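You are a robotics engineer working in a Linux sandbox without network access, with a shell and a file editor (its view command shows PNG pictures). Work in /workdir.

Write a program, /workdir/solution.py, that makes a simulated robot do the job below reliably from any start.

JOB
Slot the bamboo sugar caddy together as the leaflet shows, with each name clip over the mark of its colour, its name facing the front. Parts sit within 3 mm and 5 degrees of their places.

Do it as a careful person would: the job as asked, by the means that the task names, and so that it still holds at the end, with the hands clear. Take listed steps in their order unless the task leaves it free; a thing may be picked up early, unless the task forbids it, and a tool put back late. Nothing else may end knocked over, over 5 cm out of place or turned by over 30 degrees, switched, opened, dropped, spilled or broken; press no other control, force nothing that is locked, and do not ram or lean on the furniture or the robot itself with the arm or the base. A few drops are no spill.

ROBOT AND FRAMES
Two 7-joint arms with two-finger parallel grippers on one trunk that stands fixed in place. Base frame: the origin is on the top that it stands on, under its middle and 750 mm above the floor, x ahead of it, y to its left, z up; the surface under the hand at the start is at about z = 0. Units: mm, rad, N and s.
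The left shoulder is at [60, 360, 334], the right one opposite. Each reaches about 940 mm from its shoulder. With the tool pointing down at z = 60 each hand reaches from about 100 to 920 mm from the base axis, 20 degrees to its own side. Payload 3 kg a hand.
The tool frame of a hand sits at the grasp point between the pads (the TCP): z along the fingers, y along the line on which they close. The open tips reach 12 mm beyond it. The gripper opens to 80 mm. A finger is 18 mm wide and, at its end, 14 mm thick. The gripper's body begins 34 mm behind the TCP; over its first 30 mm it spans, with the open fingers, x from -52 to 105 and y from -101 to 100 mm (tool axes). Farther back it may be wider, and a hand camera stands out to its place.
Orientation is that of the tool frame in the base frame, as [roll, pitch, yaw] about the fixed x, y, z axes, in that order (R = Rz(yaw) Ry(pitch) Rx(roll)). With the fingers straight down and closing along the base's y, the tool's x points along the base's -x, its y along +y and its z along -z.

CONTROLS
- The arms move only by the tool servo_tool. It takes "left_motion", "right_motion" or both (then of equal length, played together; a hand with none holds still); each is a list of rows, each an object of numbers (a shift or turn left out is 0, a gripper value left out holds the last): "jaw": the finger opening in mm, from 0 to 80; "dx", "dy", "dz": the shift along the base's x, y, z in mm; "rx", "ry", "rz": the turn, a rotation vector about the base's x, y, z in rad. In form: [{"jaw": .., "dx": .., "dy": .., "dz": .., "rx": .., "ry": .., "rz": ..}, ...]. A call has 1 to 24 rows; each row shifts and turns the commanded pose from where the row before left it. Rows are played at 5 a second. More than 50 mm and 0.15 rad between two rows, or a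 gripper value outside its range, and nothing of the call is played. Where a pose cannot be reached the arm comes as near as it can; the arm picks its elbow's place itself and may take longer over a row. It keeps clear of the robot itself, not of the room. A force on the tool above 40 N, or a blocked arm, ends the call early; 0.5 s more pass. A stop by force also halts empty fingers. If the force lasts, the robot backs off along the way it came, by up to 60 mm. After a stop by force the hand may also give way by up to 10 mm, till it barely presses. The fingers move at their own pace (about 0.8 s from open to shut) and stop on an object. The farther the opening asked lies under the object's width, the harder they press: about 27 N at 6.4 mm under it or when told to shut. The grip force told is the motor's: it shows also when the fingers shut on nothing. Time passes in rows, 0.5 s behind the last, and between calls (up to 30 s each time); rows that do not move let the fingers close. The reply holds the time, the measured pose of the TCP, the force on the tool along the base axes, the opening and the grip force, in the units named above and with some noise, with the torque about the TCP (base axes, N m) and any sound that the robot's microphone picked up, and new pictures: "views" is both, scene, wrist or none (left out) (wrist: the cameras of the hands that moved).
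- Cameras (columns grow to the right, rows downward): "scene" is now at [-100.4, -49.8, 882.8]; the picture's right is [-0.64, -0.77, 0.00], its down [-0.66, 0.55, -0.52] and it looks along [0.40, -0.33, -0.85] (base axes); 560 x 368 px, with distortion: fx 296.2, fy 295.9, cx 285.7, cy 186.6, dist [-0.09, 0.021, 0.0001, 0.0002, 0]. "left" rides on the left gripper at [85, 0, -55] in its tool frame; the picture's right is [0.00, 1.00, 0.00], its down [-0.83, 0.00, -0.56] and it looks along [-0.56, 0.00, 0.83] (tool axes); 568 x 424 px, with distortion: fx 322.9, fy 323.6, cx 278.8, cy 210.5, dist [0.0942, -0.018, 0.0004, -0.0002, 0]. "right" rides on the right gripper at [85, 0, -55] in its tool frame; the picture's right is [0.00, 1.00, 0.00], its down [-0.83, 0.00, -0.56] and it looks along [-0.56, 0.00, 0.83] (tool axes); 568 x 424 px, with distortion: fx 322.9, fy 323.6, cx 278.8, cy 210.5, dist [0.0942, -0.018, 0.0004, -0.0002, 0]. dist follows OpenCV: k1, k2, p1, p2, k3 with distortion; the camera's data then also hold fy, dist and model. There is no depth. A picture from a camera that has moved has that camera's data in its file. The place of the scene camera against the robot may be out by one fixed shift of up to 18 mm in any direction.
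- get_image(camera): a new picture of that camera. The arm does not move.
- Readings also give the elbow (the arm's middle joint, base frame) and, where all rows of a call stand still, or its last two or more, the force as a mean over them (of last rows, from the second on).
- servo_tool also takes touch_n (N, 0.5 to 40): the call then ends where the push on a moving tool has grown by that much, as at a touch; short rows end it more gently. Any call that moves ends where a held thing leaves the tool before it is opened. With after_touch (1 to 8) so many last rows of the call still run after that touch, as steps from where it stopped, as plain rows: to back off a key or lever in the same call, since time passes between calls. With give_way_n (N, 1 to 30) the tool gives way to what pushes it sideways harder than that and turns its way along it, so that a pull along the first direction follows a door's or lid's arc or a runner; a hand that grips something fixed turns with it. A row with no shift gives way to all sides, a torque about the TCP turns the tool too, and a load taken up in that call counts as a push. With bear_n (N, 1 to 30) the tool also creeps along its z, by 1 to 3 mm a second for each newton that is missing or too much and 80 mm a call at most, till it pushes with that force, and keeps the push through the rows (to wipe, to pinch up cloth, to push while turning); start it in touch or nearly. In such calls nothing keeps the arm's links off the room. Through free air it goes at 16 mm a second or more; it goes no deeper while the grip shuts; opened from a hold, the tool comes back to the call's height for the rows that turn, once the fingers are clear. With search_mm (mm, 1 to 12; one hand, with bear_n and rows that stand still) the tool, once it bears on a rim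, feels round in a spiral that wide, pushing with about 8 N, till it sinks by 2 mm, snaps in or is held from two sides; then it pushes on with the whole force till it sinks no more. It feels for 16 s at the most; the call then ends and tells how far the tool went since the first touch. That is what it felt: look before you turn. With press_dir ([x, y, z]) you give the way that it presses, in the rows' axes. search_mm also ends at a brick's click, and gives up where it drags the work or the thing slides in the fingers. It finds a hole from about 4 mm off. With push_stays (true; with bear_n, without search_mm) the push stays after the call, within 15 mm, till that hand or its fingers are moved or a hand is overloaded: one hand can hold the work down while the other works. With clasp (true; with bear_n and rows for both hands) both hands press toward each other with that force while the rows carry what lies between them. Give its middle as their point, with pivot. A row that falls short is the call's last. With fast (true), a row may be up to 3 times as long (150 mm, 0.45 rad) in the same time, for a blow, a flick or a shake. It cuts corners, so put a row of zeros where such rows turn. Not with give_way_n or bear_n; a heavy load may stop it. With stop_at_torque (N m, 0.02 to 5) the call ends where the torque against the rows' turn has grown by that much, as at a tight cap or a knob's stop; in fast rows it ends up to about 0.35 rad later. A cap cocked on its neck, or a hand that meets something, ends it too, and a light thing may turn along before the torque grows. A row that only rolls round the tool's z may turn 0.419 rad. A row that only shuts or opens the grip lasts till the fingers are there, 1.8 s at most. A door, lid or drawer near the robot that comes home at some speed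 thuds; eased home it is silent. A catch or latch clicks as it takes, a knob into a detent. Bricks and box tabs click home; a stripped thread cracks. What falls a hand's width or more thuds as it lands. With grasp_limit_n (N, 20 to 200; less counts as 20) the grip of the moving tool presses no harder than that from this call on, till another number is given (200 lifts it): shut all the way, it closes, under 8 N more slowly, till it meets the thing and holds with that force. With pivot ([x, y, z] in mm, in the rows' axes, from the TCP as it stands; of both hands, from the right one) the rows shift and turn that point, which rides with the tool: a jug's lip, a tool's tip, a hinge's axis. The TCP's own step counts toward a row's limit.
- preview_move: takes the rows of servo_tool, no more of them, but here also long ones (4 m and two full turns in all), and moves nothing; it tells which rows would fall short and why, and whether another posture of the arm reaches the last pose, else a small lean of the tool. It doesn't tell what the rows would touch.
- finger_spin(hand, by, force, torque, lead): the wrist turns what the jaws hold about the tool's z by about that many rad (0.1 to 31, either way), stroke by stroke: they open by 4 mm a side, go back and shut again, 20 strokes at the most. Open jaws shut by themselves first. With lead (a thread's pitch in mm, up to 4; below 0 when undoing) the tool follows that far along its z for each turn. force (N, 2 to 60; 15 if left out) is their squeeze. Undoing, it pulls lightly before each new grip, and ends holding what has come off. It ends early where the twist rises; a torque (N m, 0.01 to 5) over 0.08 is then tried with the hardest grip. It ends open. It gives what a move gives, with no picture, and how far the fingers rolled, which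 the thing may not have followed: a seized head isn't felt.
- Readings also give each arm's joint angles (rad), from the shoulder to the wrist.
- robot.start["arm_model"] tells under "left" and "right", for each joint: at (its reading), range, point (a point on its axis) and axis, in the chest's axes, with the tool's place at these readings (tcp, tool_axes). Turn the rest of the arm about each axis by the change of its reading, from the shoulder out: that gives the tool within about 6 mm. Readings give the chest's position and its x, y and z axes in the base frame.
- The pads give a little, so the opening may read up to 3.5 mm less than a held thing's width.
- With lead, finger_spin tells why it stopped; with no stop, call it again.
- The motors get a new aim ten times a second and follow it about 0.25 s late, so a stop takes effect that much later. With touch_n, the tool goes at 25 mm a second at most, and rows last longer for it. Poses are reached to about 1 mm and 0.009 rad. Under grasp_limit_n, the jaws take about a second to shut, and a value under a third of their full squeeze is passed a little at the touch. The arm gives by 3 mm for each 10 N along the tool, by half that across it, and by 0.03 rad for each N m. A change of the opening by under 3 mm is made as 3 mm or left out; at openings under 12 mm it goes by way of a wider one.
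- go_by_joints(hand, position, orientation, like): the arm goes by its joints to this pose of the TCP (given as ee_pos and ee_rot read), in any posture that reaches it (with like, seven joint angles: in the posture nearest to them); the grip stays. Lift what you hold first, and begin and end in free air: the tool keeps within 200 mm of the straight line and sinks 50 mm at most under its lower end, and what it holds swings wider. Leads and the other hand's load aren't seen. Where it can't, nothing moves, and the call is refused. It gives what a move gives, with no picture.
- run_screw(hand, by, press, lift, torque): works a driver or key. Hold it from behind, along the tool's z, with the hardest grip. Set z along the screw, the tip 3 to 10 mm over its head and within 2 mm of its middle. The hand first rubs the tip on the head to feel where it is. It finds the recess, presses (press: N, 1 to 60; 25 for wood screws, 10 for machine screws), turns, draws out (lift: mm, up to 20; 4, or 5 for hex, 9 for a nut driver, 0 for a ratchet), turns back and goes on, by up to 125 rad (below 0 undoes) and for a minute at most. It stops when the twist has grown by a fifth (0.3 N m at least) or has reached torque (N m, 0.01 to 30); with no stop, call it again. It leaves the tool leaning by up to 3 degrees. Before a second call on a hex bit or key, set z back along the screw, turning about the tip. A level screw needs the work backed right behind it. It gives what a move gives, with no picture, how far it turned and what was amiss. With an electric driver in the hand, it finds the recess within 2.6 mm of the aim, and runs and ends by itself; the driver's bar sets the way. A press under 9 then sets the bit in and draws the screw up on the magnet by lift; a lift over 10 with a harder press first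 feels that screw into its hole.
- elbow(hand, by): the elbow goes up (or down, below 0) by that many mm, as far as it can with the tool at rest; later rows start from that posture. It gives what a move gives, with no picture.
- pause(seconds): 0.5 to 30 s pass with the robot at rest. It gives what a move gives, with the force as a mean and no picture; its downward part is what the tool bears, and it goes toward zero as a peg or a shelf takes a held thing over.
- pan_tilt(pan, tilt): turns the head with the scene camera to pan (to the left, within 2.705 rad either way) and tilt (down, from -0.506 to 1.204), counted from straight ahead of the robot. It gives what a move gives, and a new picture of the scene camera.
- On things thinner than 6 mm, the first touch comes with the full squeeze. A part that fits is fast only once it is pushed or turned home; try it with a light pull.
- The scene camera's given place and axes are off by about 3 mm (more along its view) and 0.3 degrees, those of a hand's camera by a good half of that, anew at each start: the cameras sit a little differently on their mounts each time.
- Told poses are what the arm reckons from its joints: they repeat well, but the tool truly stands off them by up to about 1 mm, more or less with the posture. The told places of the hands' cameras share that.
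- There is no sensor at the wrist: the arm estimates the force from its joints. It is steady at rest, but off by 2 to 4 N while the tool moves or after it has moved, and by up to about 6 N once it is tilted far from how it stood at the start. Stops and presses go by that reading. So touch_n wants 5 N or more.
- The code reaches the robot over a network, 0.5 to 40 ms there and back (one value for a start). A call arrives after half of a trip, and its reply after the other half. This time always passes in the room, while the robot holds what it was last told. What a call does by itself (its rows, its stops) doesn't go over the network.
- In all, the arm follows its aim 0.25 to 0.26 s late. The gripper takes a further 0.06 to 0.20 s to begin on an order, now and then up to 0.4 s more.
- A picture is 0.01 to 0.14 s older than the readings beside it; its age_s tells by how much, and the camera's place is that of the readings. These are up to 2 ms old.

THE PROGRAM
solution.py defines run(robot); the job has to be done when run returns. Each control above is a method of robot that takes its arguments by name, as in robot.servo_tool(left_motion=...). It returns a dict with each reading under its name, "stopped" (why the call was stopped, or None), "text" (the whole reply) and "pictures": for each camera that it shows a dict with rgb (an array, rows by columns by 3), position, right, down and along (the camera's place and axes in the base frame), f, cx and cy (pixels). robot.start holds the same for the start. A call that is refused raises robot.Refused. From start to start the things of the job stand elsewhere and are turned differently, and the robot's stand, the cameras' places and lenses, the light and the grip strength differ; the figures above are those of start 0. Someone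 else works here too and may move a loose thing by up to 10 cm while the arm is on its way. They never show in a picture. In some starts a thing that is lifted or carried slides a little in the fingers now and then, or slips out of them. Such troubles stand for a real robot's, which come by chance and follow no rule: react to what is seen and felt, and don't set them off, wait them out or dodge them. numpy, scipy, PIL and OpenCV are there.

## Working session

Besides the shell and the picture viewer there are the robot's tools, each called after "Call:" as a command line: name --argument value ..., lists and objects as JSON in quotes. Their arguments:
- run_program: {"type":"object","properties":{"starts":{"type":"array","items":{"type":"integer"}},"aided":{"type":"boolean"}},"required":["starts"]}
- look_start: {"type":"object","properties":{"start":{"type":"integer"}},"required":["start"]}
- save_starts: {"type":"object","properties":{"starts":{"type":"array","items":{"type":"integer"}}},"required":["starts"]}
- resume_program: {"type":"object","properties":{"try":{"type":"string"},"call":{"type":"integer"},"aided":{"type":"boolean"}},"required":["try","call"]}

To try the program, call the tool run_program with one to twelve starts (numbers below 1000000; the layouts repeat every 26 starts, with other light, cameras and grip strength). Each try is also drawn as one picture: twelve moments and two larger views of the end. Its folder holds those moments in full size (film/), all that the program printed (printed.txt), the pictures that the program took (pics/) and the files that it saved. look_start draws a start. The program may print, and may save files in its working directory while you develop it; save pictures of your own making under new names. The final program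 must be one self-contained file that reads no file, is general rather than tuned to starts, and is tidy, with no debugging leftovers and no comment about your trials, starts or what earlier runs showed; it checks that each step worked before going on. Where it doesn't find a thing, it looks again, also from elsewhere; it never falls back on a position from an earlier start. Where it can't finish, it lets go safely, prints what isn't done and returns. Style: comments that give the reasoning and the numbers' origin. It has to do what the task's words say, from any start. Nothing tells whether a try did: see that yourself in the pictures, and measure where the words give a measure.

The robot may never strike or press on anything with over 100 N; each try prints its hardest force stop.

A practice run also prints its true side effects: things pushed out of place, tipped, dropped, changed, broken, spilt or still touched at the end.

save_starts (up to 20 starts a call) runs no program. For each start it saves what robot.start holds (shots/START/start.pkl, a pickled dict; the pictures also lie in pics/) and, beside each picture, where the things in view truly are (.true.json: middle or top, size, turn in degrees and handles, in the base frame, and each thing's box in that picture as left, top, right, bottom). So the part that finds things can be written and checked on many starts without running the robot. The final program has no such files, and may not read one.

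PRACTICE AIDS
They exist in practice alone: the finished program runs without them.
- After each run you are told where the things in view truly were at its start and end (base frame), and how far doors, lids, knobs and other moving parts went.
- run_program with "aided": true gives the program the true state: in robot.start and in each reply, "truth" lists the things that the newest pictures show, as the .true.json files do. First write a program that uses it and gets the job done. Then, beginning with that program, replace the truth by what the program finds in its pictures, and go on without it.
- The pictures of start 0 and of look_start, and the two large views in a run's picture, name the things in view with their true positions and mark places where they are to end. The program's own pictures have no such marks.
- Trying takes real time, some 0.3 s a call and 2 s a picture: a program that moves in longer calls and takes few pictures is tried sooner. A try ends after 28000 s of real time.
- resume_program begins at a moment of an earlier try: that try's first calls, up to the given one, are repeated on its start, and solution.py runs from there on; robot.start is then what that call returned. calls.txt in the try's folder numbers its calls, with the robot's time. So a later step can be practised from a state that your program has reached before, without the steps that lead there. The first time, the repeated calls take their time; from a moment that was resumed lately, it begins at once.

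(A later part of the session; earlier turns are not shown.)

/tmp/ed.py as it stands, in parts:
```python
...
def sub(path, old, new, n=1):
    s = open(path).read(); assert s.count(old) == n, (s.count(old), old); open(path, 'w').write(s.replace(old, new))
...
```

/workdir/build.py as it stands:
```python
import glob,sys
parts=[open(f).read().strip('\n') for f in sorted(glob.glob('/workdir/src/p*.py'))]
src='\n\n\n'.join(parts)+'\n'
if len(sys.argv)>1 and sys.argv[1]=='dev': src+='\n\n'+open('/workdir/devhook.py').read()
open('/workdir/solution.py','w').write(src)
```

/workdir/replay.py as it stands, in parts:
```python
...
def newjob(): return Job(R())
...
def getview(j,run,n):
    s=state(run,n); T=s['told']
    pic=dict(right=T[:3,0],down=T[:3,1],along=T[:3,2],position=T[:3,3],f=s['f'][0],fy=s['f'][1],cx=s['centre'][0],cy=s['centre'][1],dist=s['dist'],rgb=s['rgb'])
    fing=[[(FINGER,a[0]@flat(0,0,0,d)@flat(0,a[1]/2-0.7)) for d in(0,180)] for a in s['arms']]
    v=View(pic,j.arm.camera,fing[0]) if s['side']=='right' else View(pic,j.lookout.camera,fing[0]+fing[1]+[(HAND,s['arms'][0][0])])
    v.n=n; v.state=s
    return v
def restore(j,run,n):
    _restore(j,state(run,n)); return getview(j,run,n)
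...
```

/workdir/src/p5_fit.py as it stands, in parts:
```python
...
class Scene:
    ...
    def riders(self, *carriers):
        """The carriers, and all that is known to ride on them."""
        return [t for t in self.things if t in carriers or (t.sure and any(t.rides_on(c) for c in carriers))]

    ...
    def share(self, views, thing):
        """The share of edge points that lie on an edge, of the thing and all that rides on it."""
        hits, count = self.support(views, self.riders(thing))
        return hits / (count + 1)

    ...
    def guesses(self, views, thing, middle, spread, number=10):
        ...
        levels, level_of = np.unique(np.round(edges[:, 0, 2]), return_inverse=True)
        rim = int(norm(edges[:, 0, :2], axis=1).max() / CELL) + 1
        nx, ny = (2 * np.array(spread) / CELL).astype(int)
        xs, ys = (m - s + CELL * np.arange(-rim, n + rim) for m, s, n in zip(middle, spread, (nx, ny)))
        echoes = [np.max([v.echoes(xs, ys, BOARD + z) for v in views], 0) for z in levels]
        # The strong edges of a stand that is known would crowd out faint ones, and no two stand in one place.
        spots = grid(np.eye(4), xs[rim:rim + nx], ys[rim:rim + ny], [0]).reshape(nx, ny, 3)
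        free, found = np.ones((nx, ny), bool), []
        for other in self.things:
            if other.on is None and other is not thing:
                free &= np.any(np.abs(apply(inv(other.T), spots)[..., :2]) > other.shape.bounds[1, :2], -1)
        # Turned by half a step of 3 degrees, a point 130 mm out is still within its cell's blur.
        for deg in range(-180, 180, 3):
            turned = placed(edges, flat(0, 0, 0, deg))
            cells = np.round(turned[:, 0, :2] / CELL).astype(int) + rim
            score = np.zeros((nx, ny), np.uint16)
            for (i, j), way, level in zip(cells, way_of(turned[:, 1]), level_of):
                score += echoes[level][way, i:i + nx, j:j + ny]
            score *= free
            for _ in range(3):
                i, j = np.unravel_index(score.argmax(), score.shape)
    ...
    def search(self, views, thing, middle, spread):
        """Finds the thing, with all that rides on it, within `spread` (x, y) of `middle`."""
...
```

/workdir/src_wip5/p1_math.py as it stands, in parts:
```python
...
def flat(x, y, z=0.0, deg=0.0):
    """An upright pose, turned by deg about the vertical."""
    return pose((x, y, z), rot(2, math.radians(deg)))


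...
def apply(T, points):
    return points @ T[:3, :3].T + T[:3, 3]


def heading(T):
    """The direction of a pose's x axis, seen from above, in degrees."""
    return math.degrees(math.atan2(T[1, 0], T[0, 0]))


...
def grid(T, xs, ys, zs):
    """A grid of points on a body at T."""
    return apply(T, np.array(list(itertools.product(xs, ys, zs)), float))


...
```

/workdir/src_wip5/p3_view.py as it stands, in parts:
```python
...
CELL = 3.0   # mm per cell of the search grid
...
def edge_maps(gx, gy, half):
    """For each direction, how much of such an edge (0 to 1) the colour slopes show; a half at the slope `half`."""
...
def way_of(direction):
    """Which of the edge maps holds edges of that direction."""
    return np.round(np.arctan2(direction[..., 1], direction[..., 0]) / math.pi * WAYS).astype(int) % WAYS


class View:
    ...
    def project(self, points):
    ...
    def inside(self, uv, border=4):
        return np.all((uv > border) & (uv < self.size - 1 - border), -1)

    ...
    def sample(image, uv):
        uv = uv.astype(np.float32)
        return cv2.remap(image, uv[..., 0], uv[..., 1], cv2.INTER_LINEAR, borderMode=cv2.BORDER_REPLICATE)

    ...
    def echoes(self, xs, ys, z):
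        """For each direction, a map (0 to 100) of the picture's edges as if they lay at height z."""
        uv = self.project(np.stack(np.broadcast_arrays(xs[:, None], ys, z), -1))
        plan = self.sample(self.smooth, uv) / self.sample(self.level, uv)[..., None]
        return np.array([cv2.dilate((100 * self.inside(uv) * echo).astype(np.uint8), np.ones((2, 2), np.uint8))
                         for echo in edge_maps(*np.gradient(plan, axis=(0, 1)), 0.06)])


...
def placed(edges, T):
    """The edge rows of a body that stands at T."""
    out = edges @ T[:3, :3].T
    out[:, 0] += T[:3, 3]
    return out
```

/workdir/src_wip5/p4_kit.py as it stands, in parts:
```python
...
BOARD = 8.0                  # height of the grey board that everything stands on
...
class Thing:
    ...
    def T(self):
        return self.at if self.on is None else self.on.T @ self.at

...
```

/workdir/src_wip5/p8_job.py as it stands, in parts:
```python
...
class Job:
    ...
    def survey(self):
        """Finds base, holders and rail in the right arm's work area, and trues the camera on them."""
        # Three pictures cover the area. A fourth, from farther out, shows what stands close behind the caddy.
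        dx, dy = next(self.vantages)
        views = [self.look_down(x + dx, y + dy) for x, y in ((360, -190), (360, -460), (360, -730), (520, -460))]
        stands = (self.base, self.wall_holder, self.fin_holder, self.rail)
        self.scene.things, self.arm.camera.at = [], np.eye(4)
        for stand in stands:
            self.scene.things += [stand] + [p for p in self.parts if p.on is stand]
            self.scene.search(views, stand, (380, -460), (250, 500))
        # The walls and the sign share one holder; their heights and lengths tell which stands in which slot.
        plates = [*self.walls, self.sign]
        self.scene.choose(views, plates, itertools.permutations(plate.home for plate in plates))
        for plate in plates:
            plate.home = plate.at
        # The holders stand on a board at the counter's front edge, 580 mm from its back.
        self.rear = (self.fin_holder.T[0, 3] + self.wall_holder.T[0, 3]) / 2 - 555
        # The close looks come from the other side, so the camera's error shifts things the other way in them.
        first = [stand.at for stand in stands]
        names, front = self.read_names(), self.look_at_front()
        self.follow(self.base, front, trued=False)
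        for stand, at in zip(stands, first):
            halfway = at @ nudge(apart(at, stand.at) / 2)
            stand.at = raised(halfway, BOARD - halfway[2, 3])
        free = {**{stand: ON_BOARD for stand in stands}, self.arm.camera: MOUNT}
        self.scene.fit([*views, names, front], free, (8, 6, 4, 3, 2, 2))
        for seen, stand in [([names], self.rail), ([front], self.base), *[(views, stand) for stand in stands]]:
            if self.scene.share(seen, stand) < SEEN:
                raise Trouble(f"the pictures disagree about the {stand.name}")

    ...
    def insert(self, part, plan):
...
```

View /workdir/pics/m.png

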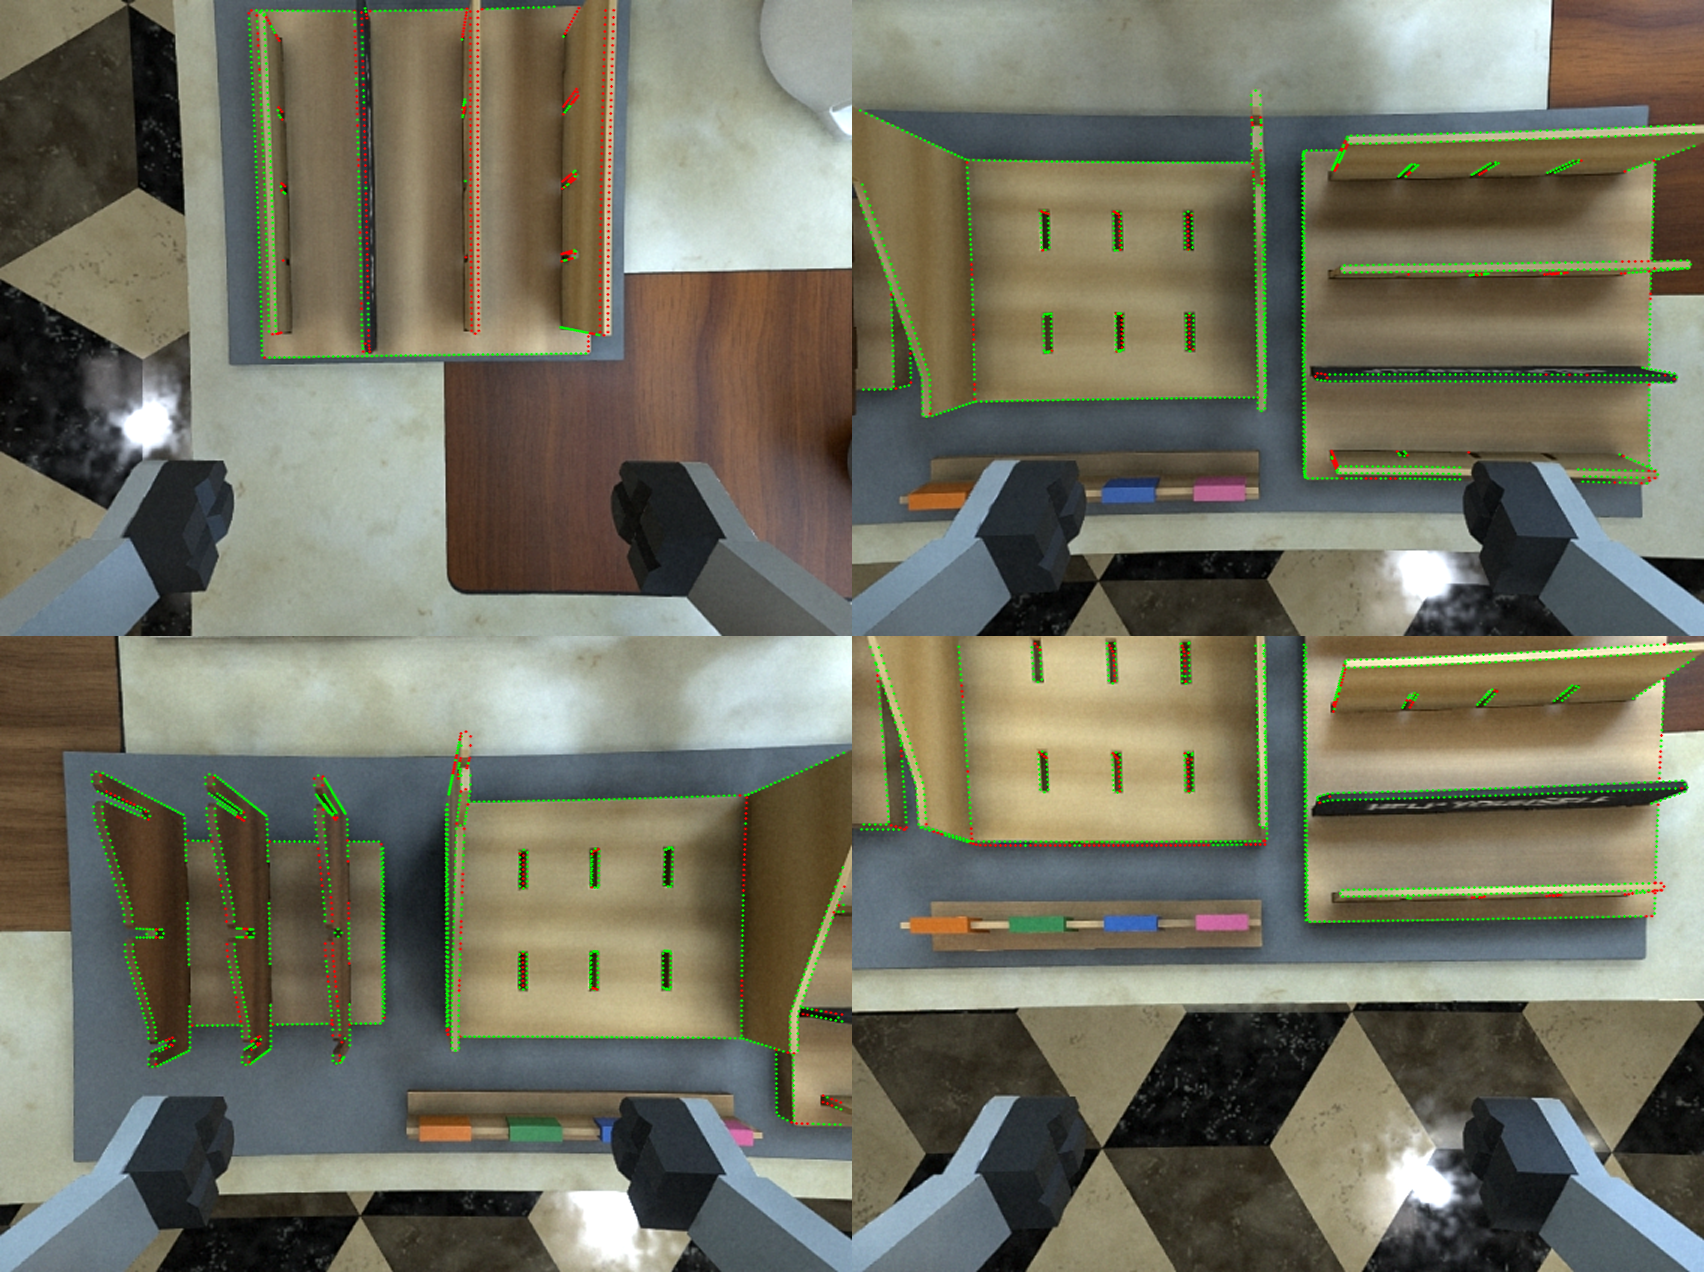

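```bash
cd /workdir && cat > t_s5.py <<'EOF'
from replay import *
import re
def margins(j, views, thing, true, modes):
    middle, spread = (380,-460),(250,500)
    edges = np.concatenate([placed(t.shape.edges, inv(thing.T) @ t.T) for t in j.scene.riders(thing)])
    edges = edges[(edges[:, 2:, 2].max(1) > 0.99)][::4]
    levels, level_of = np.unique(np.round(edges[:, 0, 2]), return_inverse=True)
    rim = int(norm(edges[:, 0, :2], axis=1).max() / CELL) + 1
    nx, ny = (2 * np.array(spread) / CELL).astype(int)
    xs, ys = (m - s + CELL * np.arange(-rim, n + rim) for m, s, n in zip(middle, spread, (nx, ny)))
    E = [np.array([v.echoes(xs, ys, BOARD + z) for v in views]) for z in levels]
    I = [np.array([v.inside(v.project(np.stack(np.broadcast_arrays(xs[:, None], ys, BOARD+z), -1))) for v in views]) for z in levels]
    spots = grid(np.eye(4), xs[rim:rim + nx], ys[rim:rim + ny], [0]).reshape(nx, ny, 3)
    free = np.ones((nx, ny), bool)
    for other in j.scene.things:
        if other.on is None and other is not thing:
            free &= np.any(np.abs(apply(inv(other.T), spots)[..., :2]) > other.shape.bounds[1, :2], -1)
    near = norm(spots[..., :2] - true[:2, 3], axis=-1) < 12
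    out=[]
    for mode in modes:
        if mode=='max': echoes=[e.max(0) for e in E]
        if mode=='mean': echoes=[(e.sum(0)/np.maximum(i.sum(0),1)).astype(np.uint8) for e,i in zip(E,I)]
        if mode=='mean1': echoes=[(e.sum(0)/(i.sum(0)+0.3)).astype(np.uint8) for e,i in zip(E,I)]
        good=bad=badall=0
        for deg in range(-180, 180, 3):
            turned = placed(edges, flat(0, 0, 0, deg))
            cells = np.round(turned[:, 0, :2] / CELL).astype(int) + rim
            score = np.zeros((nx, ny), np.uint16)
            for (i, k), way, level in zip(cells, way_of(turned[:, 1]), level_of):
                score += echoes[level][way, i:i + nx, k:k + ny]
            d = abs((deg - heading(true) + 180) % 360 - 180)
            if d < 4 or (thing is j.rail and d > 176): good = max(good, score[near].max())
            far = norm(spots[..., :2] - true[:2, 3], axis=-1) > 100
            bad = max(bad, (score*free)[far].max()); badall = max(badall, score[far].max())
        out.append(f'{good/badall:.2f}/{good/bad:.2f}')
    return ' '.join(out)
for a in sys.argv[1:]:
    run, n0, nt = (a.split(':')+[1,8])[:3] if ':' not in a else a.split(':'); n0=int(n0); nt=int(nt)
    j = newjob(); views = [getview(j, run, n) for n in range(n0, n0+4)]
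    restore(j, run, nt); j.arm.camera.at=np.eye(4)
    j.scene.things=[]; out=[]
    for stand in (j.base, j.wall_holder, j.fin_holder, j.rail):
        j.scene.things += [stand] + [p for p in j.parts if p.on is stand]
        out.append(margins(j, views, stand, stand.T, ('max','mean')))
    print(a.ljust(18), ' | '.join(out), flush=True)
EOF
ls -d runs/025_* runs/023_* runs/024_* | sed 's/runs\///' > /tmp/rl; wc -l /tmp/rl
(python3 t_s5.py 032_start40:1:20 032_start40:7:20 032_start40:13:20 $(head -14 /tmp/rl) > /tmp/a1 2>&1 &  python3 t_s5.py $(tail -18 /tmp/rl) > /tmp/a2 2>&1; wait); cat /tmp/a1 /tmp/a2
```

```text
32 /tmp/rl
032_start40:1:20   1.35/1.35 1.47/1.47 | 1.32/1.49 1.72/1.72 | 0.89/1.05 0.94/1.15 | 1.11/1.11 0.89/0.92
032_start40:7:20   1.43/1.43 1.69/1.69 | 1.32/1.35 1.63/1.63 | 0.77/0.86 1.02/1.02 | 1.05/1.05 0.96/1.02
032_start40:13:20  1.40/1.40 1.41/1.41 | 1.39/1.39 1.60/1.60 | 1.05/1.14 0.93/1.00 | 1.09/1.09 0.93/0.93
023_start61        1.40/1.40 1.43/1.43 | 1.27/1.46 1.71/1.73 | 1.01/1.07 1.01/1.17 | 1.04/1.04 0.97/1.05
023_start65        1.47/1.47 1.52/1.52 | 1.18/1.33 1.52/1.70 | 0.92/0.94 1.13/1.22 | 1.06/1.06 1.01/1.01
023_start66        1.34/1.34 1.27/1.27 | 1.32/1.50 1.71/1.71 | 0.98/1.15 0.87/1.09 | 1.10/1.10 0.93/0.97
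023_start67        1.59/1.59 1.64/1.64 | 1.19/1.35 1.62/1.67 | 1.15/1.18 0.96/1.14 | 1.14/1.14 1.02/1.08
023_start68        1.37/1.37 1.37/1.37 | 1.27/1.44 1.53/1.53 | 1.02/1.22 0.94/1.20 | 1.05/1.05 0.90/0.90
023_start69        1.33/1.33 1.38/1.38 | 1.32/1.48 1.70/1.70 | 0.92/1.05 0.95/1.13 | 1.07/1.07 0.92/1.00
023_start70        1.40/1.40 1.35/1.35 | 1.26/1.40 1.72/1.76 | 1.02/1.11 1.12/1.22 | 1.10/1.10 0.92/1.00
023_start72        1.37/1.37 1.51/1.51 | 1.14/1.40 1.58/1.59 | 1.08/1.09 0.89/1.00 | 1.02/1.02 0.92/1.07
023_start73        1.39/1.39 1.42/1.42 | 1.23/1.34 1.56/1.56 | 1.02/1.06 1.09/1.14 | 1.16/1.16 0.93/0.97
023_start74        1.38/1.38 1.42/1.42 | 1.23/1.42 1.69/1.69 | 1.06/1.19 1.06/1.31 | 1.07/1.07 0.91/1.03
023_start75        1.33/1.33 1.39/1.39 | 1.28/1.45 1.60/1.60 | 0.98/1.11 0.93/1.09 | 1.08/1.08 0.81/0.87
023_start76        1.55/1.55 1.55/1.55 | 1.19/1.28 1.63/1.63 | 1.13/1.14 1.03/1.15 | 1.12/1.12 0.93/1.00
024_start52        1.34/1.34 1.49/1.49 | 1.30/1.33 1.66/1.66 | 0.97/1.00 1.01/1.19 | 1.04/1.04 1.02/1.02
024_start63        1.27/1.27 1.49/1.49 | 1.36/1.48 1.73/1.73 | 1.17/1.21 0.93/1.13 | 1.11/1.11 1.01/1.13
024_start65        1.44/1.44 1.52/1.52 | 1.23/1.32 1.59/1.69 | 0.98/0.99 1.12/1.20 | 1.05/1.05 1.00/1.00
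024_start73        1.38/1.38 1.43/1.43 | 1.25/1.35 1.58/1.58 | 1.02/1.08 1.06/1.23 | 1.14/1.14 0.91/0.96
024_start76        1.51/1.51 1.62/1.62 | 1.21/1.27 1.65/1.65 | 1.12/1.12 1.03/1.20 | 1.11/1.11 0.90/1.01
024_start78        1.52/1.52 1.57/1.57 | 1.25/1.34 1.54/1.63 | 0.98/1.06 1.08/1.34 | 1.07/1.07 1.12/1.12
024_start81        1.54/1.54 1.66/1.66 | 1.19/1.26 1.66/1.69 | 1.09/1.09 1.10/1.28 | 1.11/1.11 0.97/0.98
024_start93        1.51/1.51 1.65/1.65 | 1.23/1.32 1.66/1.66 | 1.13/1.13 0.93/1.09 | 1.14/1.18 0.99/1.10
025_start77        1.40/1.40 1.49/1.49 | 1.17/1.29 1.61/1.61 | 1.10/1.10 1.11/1.26 | 1.07/1.07 0.92/0.95
025_start79        1.45/1.45 1.51/1.51 | 1.20/1.35 1.64/1.76 | 0.98/1.04 1.03/1.14 | 1.07/1.07 0.91/0.99
025_start80        1.37/1.37 1.47/1.47 | 1.28/1.37 1.71/1.79 | 0.93/1.08 0.97/1.16 | 1.16/1.17 0.96/1.08
025_start82        1.35/1.35 1.42/1.42 | 1.23/1.39 1.62/1.62 | 1.04/1.20 0.96/1.27 | 1.11/1.11 0.88/0.91
025_start83        1.31/1.31 1.39/1.39 | 1.31/1.41 1.60/1.60 | 0.98/1.10 0.89/1.05 | 1.07/1.07 0.85/0.88
025_start84        1.43/1.43 1.38/1.38 | 1.23/1.40 1.67/1.68 | 0.98/1.08 1.02/1.17 | 1.07/1.07 0.97/1.11
025_start85        1.32/1.32 1.49/1.49 | 1.24/1.38 1.62/1.64 | 1.02/1.02 1.09/1.16 | 1.07/1.07 0.95/1.04
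025_start86        1.29/1.29 1.30/1.30 | 1.27/1.40 1.65/1.65 | 0.98/1.11 0.98/1.16 | 1.14/1.14 0.93/0.99
025_start87        1.41/1.41 1.48/1.48 | 1.27/1.47 1.68/1.71 | 1.11/1.11 1.10/1.29 | 1.14/1.14 1.00/1.06
025_start88        1.47/1.47 1.52/1.52 | 1.18/1.32 1.59/1.63 | 1.06/1.07 1.06/1.24 | 1.12/1.16 0.94/1.06
025_start89        1.24/1.24 1.48/1.48 | 1.41/1.45 1.74/1.74 | 1.19/1.24 0.97/1.18 | 1.13/1.13 0.93/0.93
025_start97        1.31/1.31 1.36/1.36 | 1.43/1.43 1.68/1.68 | 0.95/1.14 0.88/1.14 | 1.08/1.08 0.89/0.97
```

```bash
cd /workdir && cat > t_s6.py <<'EOF'
from replay import *
import re
def ech(v, xs, ys, z, half):
    uv = v.project(np.stack(np.broadcast_arrays(xs[:, None], ys, z), -1))
    plan = v.sample(v.smooth, uv) / v.sample(v.level, uv)[..., None]
    return np.array([cv2.dilate((100 * v.inside(uv) * echo).astype(np.uint8), np.ones((2, 2), np.uint8))
                     for echo in edge_maps(*np.gradient(plan, axis=(0, 1)), half)])
def cs(e, k, f=1.0):
    return np.array([np.clip(m.astype(np.int16) - f*cv2.blur(m, (k, k)) + 100, 0, 255).astype(np.uint8) for m in e])
def margins(j, views, thing, true, modes):
    middle, spread = (380,-460),(250,500)
    edges = np.concatenate([placed(t.shape.edges, inv(thing.T) @ t.T) for t in j.scene.riders(thing)])
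    edges = edges[(edges[:, 2:, 2].max(1) > 0.99)][::4]
    levels, level_of = np.unique(np.round(edges[:, 0, 2]), return_inverse=True)
    rim = int(norm(edges[:, 0, :2], axis=1).max() / CELL) + 1
    nx, ny = (2 * np.array(spread) / CELL).astype(int)
    xs, ys = (m - s + CELL * np.arange(-rim, n + rim) for m, s, n in zip(middle, spread, (nx, ny)))
    E = {h:[np.array([ech(v,xs, ys, BOARD + z,h) for v in views]) for z in levels] for h in (0.06,0.03)}
    spots = grid(np.eye(4), xs[rim:rim + nx], ys[rim:rim + ny], [0]).reshape(nx, ny, 3)
    free = np.ones((nx, ny), bool)
    for other in j.scene.things:
        if other.on is None and other is not thing:
            free &= np.any(np.abs(apply(inv(other.T), spots)[..., :2]) > other.shape.bounds[1, :2], -1)
    near = norm(spots[..., :2] - true[:2, 3], axis=-1) < 12
    far = norm(spots[..., :2] - true[:2, 3], axis=-1) > 100
    out=[]
    for h,k in modes:
        echoes=[e.max(0) for e in E[h]]
        if k: echoes=[cs(e,k) for e in echoes]
        good=bad=badall=0
        for deg in range(-180, 180, 3):
            turned = placed(edges, flat(0, 0, 0, deg))
            cells = np.round(turned[:, 0, :2] / CELL).astype(int) + rim
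            score = np.zeros((nx, ny), np.uint16)
            for (i, kk), way, level in zip(cells, way_of(turned[:, 1]), level_of):
                score += echoes[level][way, i:i + nx, kk:kk + ny]
            score=score.astype(int)-(100*len(edges) if k else 0)
            d = abs((deg - heading(true) + 180) % 360 - 180)
            if d < 4 or (thing is j.rail and d > 176): good = max(good, score[near].max())
            bad = max(bad, (score*free)[far].max())
        out.append(good/bad)
    return out
MODES=[(0.06,0),(0.03,0),(0.06,7),(0.03,7),(0.06,13),(0.03,13)]
for a in sys.argv[1:]:
    run, n0, nt = (a.split(':')+[1,8])[:3] if ':' not in a else a.split(':'); n0=int(n0); nt=int(nt)
    j = newjob(); views = [getview(j, run, n) for n in range(n0, n0+4)]
    restore(j, run, nt); j.arm.camera.at=np.eye(4)
    j.scene.things=[]; out=[]
    for stand in (j.base, j.wall_holder, j.fin_holder, j.rail):
        j.scene.things += [stand] + [p for p in j.parts if p.on is stand]
        out+=margins(j, views, stand, stand.T, MODES)
    print(a.ljust(18), *[f'{x:.2f}' for x in out], flush=True)
EOF
(python3 t_s6.py 032_start40:1:20 032_start40:7:20 032_start40:13:20 $(head -6 /tmp/rl) > /tmp/a1 2>&1 &  python3 t_s6.py $(tail -9 /tmp/rl) > /tmp/a2 2>&1; wait); cat /tmp/a1 /tmp/a2 > /tmp/a; python3 -c "
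import numpy as np
A=np.array([l.split()[1:] for l in open('/tmp/a')],float).reshape(-1,4,6); print(len(A)); print(A.min(0)); print(A.mean(0).round(2))"
```

```text
18
[[1.24 1.22 1.31 0.95 1.66 1.37]
 [1.32 1.24 0.7  0.43 1.   0.65]
 [0.86 0.9  0.99 0.99 1.11 0.93]
 [1.04 1.03 0.62 0.42 0.49 0.33]]
[[1.38 1.29 1.52 1.09 1.9  1.57]
 [1.41 1.31 1.06 0.8  1.35 1.06]
 [1.1  1.08 1.34 1.19 1.41 1.31]
 [1.09 1.06 0.68 0.51 0.56 0.42]]
```

```bash
cd /workdir && sed -i 's/for h,k in modes:/for h,k,f in modes:/; s/cs(e,k) for/cs(e,k,f) for/; s/^MODES=.*/MODES=[(0.06,0,0),(0.06,13,0.3),(0.06,13,0.5),(0.06,31,0.5),(0.06,31,1.0),(0.1,0,0)]/; s/for h in (0.06,0.03)/for h in (0.06,0.1)/' t_s6.py; (python3 t_s6.py 032_start40:1:20 032_start40:7:20 032_start40:13:20 $(head -6 /tmp/rl) > /tmp/a1 2>&1 &  python3 t_s6.py $(tail -9 /tmp/rl) > /tmp/a2 2>&1; wait); cat /tmp/a1 /tmp/a2 > /tmp/a; python3 -c "
import numpy as np
A=np.array([l.split()[1:] for l in open('/tmp/a')],float).reshape(-1,4,6); print(len(A)); print(A.min(0)); print(A.mean(0).round(2))"
```

```text
18
[[1.24 1.32 1.4  1.4  1.71 1.23]
 [1.32 1.33 1.32 1.5  1.58 1.32]
 [0.86 0.97 1.04 0.98 0.92 0.77]
 [1.04 1.03 0.95 0.9  0.48 1.02]]
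[[1.38 1.48 1.57 1.59 1.98 1.42]
 [1.41 1.46 1.49 1.58 1.78 1.47]
 [1.1  1.17 1.23 1.25 1.37 1.04]
 [1.09 1.07 1.04 1.02 0.65 1.1 ]]
```

```bash
cd /workdir && sed -i 's/> other.shape.bounds\[1, :2\], -1)/> other.shape.bounds[1, :2] + thing.shape.bounds[1, :2].min() - 10, -1)/; s/for stand in (j.base, j.wall_holder, j.fin_holder, j.rail):/for stand in (j.base, j.wall_holder, j.rail, j.fin_holder):/; s/^MODES=.*/MODES=[(0.06,0,0),(0.06,13,0.3)]/; s/for h in (0.06,0.1)/for h in (0.06,)/' t_s6.py; (python3 t_s6.py 032_start40:1:20 032_start40:7:20 032_start40:13:20 $(head -14 /tmp/rl) > /tmp/a1 2>&1 &  python3 t_s6.py $(tail -18 /tmp/rl) > /tmp/a2 2>&1; wait); cat /tmp/a1 /tmp/a2 > /tmp/a; python3 -c "
import numpy as np
A=np.array([l.split()[1:] for l in open('/tmp/a')],float).reshape(-1,4,2); print(len(A)); print(np.sort(A,0)[:3].transpose(1,2,0)); print(A.mean(0).round(2))"
```

```text
35
[[[1.24 1.27 1.29]
  [1.32 1.35 1.36]]

 [[1.34 1.34 1.34]
  [1.33 1.35 1.36]]

 [[1.02 1.04 1.04]
  [0.99 1.   1.  ]]

 [[0.94 0.97 0.99]
  [1.   1.05 1.07]]]
[[1.4  1.5 ]
 [1.49 1.51]
 [1.1  1.07]
 [1.18 1.25]]
```

```bash
cd /workdir && python3 - <<'EOF'
import sys; sys.path.insert(0,'/tmp')
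from ed import *
sub('src/p5_fit.py','''        for other in self.things:
            if other.on is None and other is not thing:
                free &= np.any(np.abs(apply(inv(other.T), spots)[..., :2]) > other.shape.bounds[1, :2], -1)
''','''        for other in self.things:
            if other is not thing and not isinstance(other, Part):
                least = other.shape.bounds[1, :2] + thing.shape.bounds[1, :2].min() - 10
                free &= np.any(np.abs(apply(inv(other.T), spots)[..., :2]) > least, -1)
''')
sub('src/p8_job.py','''        stands = (self.base, self.wall_holder, self.fin_holder, self.rail)
''','''        stands = (self.base, self.wall_holder, self.rail, self.fin_holder)   # the dark fins show least, so come last
''')
EOF
cat > t_s3.py <<'EOF'
from replay import *
for a in sys.argv[1:]:
    run, n0, nt = (a.split(':')+[1,8])[:3] if ':' not in a else a.split(':'); n0=int(n0); nt=int(nt)
    k = newjob(); restore(k, run, nt)
    j = newjob(); views = [getview(j, run, n) for n in range(n0, n0+4)]
    j.scene.things=[]; out=[]
    for stand, true in zip((j.base, j.wall_holder, j.rail, j.fin_holder),(k.base, k.wall_holder, k.rail, k.fin_holder)):
        j.scene.things += [stand] + [p for p in j.parts if p.on is stand]
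        j.scene.search(views, stand, (380, -460), (250, 500))
        out.append(f'{norm(stand.T[:2,3]-true.T[:2,3]):.0f} {(heading(stand.T)-heading(true.T)+180)%360-180:.0f} {j.scene.share(views, stand):.2f}')
    print(a, ' | '.join(out), flush=True)
EOF
(python3 t_s3.py 032_start40:1:20 032_start40:7:20 032_start40:13:20 $(head -14 /tmp/rl) > /tmp/a1 2>&1 &  python3 t_s3.py $(tail -18 /tmp/rl) > /tmp/a2 2>&1; wait); cat /tmp/a1 /tmp/a2
```

```text
Still running in the background as job /tmp/bash_jobs.1000/835241cf2019 (pid 12455).
```

```bash
cat /tmp/a1 /tmp/a2
```

```text
032_start40:1:20 1 -0 0.69 | 1 -0 0.76 | 1 -0 0.71 | 1 -0 0.71
032_start40:7:20 1 -0 0.72 | 1 -0 0.66 | 1 180 0.67 | 1 -0 0.72
032_start40:13:20 1 -0 0.67 | 1 -0 0.80 | 1 180 0.67 | 0 -0 0.70
023_start61 3 -0 0.67 | 3 -0 0.73 | 3 -0 0.61 | 3 -0 0.69
023_start65 1 -0 0.64 | 1 -0 0.66 | 1 -0 0.55 | 2 -0 0.70
023_start66 3 -0 0.70 | 3 -0 0.74 | 3 -0 0.65 | 3 0 0.72
023_start67 1 -0 0.63 | 1 -0 0.77 | 1 -0 0.61 | 1 -0 0.65
023_start68 3 0 0.68 | 3 0 0.76 | 3 0 0.69 | 1 0 0.73
023_start69 1 -0 0.68 | 1 -0 0.75 | 0 0 0.65 | 0 0 0.67
023_start70 2 0 0.62 | 1 0 0.69 | 2 0 0.57 | 2 0 0.66
023_start72 1 0 0.67 | 1 0 0.74 | 1 0 0.64 | 0 0 0.69
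023_start73 2 0 0.68 | 2 -0 0.79 | 2 -0 0.64 | 2 -0 0.73
023_start74 0 -0 0.66 | 0 0 0.75 | 0 -0 0.63 | 1 -0 0.70
023_start75 0 0 0.68 | 0 -0 0.71 | 0 -0 0.61 | 1 0 0.68
023_start76 2 0 0.68 | 2 -0 0.77 | 2 0 0.62 | 1 0 0.69
024_start52 1 0 0.66 | 1 0 0.66 | 2 0 0.63 | 1 0 0.70
024_start63 1 -0 0.65 | 0 -0 0.76 | 1 -0 0.62 | 1 -0 0.66
024_start65 1 -0 0.65 | 1 -0 0.67 | 1 -0 0.55 | 2 -0 0.71
024_start73 2 -0 0.67 | 2 -0 0.79 | 2 -0 0.64 | 2 -0 0.73
024_start76 2 0 0.68 | 2 -0 0.78 | 2 0 0.62 | 1 0 0.68
024_start78 1 -0 0.65 | 1 -0 0.66 | 1 -0 0.57 | 1 -0 0.66
024_start81 2 -0 0.67 | 2 -0 0.78 | 2 0 0.61 | 2 -0 0.67
024_start93 2 -0 0.66 | 2 -0 0.75 | 2 -0 0.62 | 2 -0 0.64
025_start77 2 -0 0.67 | 2 -0 0.79 | 2 -0 0.65 | 2 -0 0.69
025_start79 1 -0 0.62 | 1 -0 0.69 | 2 -0 0.58 | 2 -0 0.66
025_start80 2 -0 0.63 | 2 -0 0.70 | 2 -0 0.57 | 2 -0 0.65
025_start82 4 0 0.68 | 5 0 0.73 | 4 0 0.65 | 4 0 0.73
025_start83 1 -0 0.68 | 1 -0 0.72 | 2 -0 0.64 | 2 -0 0.69
025_start84 1 -0 0.67 | 2 -0 0.78 | 1 -0 0.65 | 1 -0 0.72
025_start85 1 -0 0.64 | 1 -0 0.67 | 1 -0 0.60 | 1 -0 0.67
025_start86 1 -0 0.69 | 1 -0 0.82 | 1 -0 0.66 | 1 -0 0.74
025_start87 3 0 0.65 | 4 0 0.70 | 3 0 0.60 | 3 0 0.68
025_start88 1 -0 0.64 | 1 -0 0.73 | 1 -0 0.57 | 1 -0 0.69
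025_start89 2 0 0.68 | 2 -0 0.82 | 2 0 0.65 | 1 0 0.71
025_start97 1 0 0.68 | 2 0 0.73 | 1 0 0.64 | 2 0 0.68
```

```bash
cd /workdir && cp -r src src_v7 && python3 build.py && awk 'length>120' solution.py; wc -l solution.py; python3 -c "import solution"; md5sum solution.py
```

```text
1842 solution.py
26ef76b343ae701920ed52e6449cb9d1  solution.py
```

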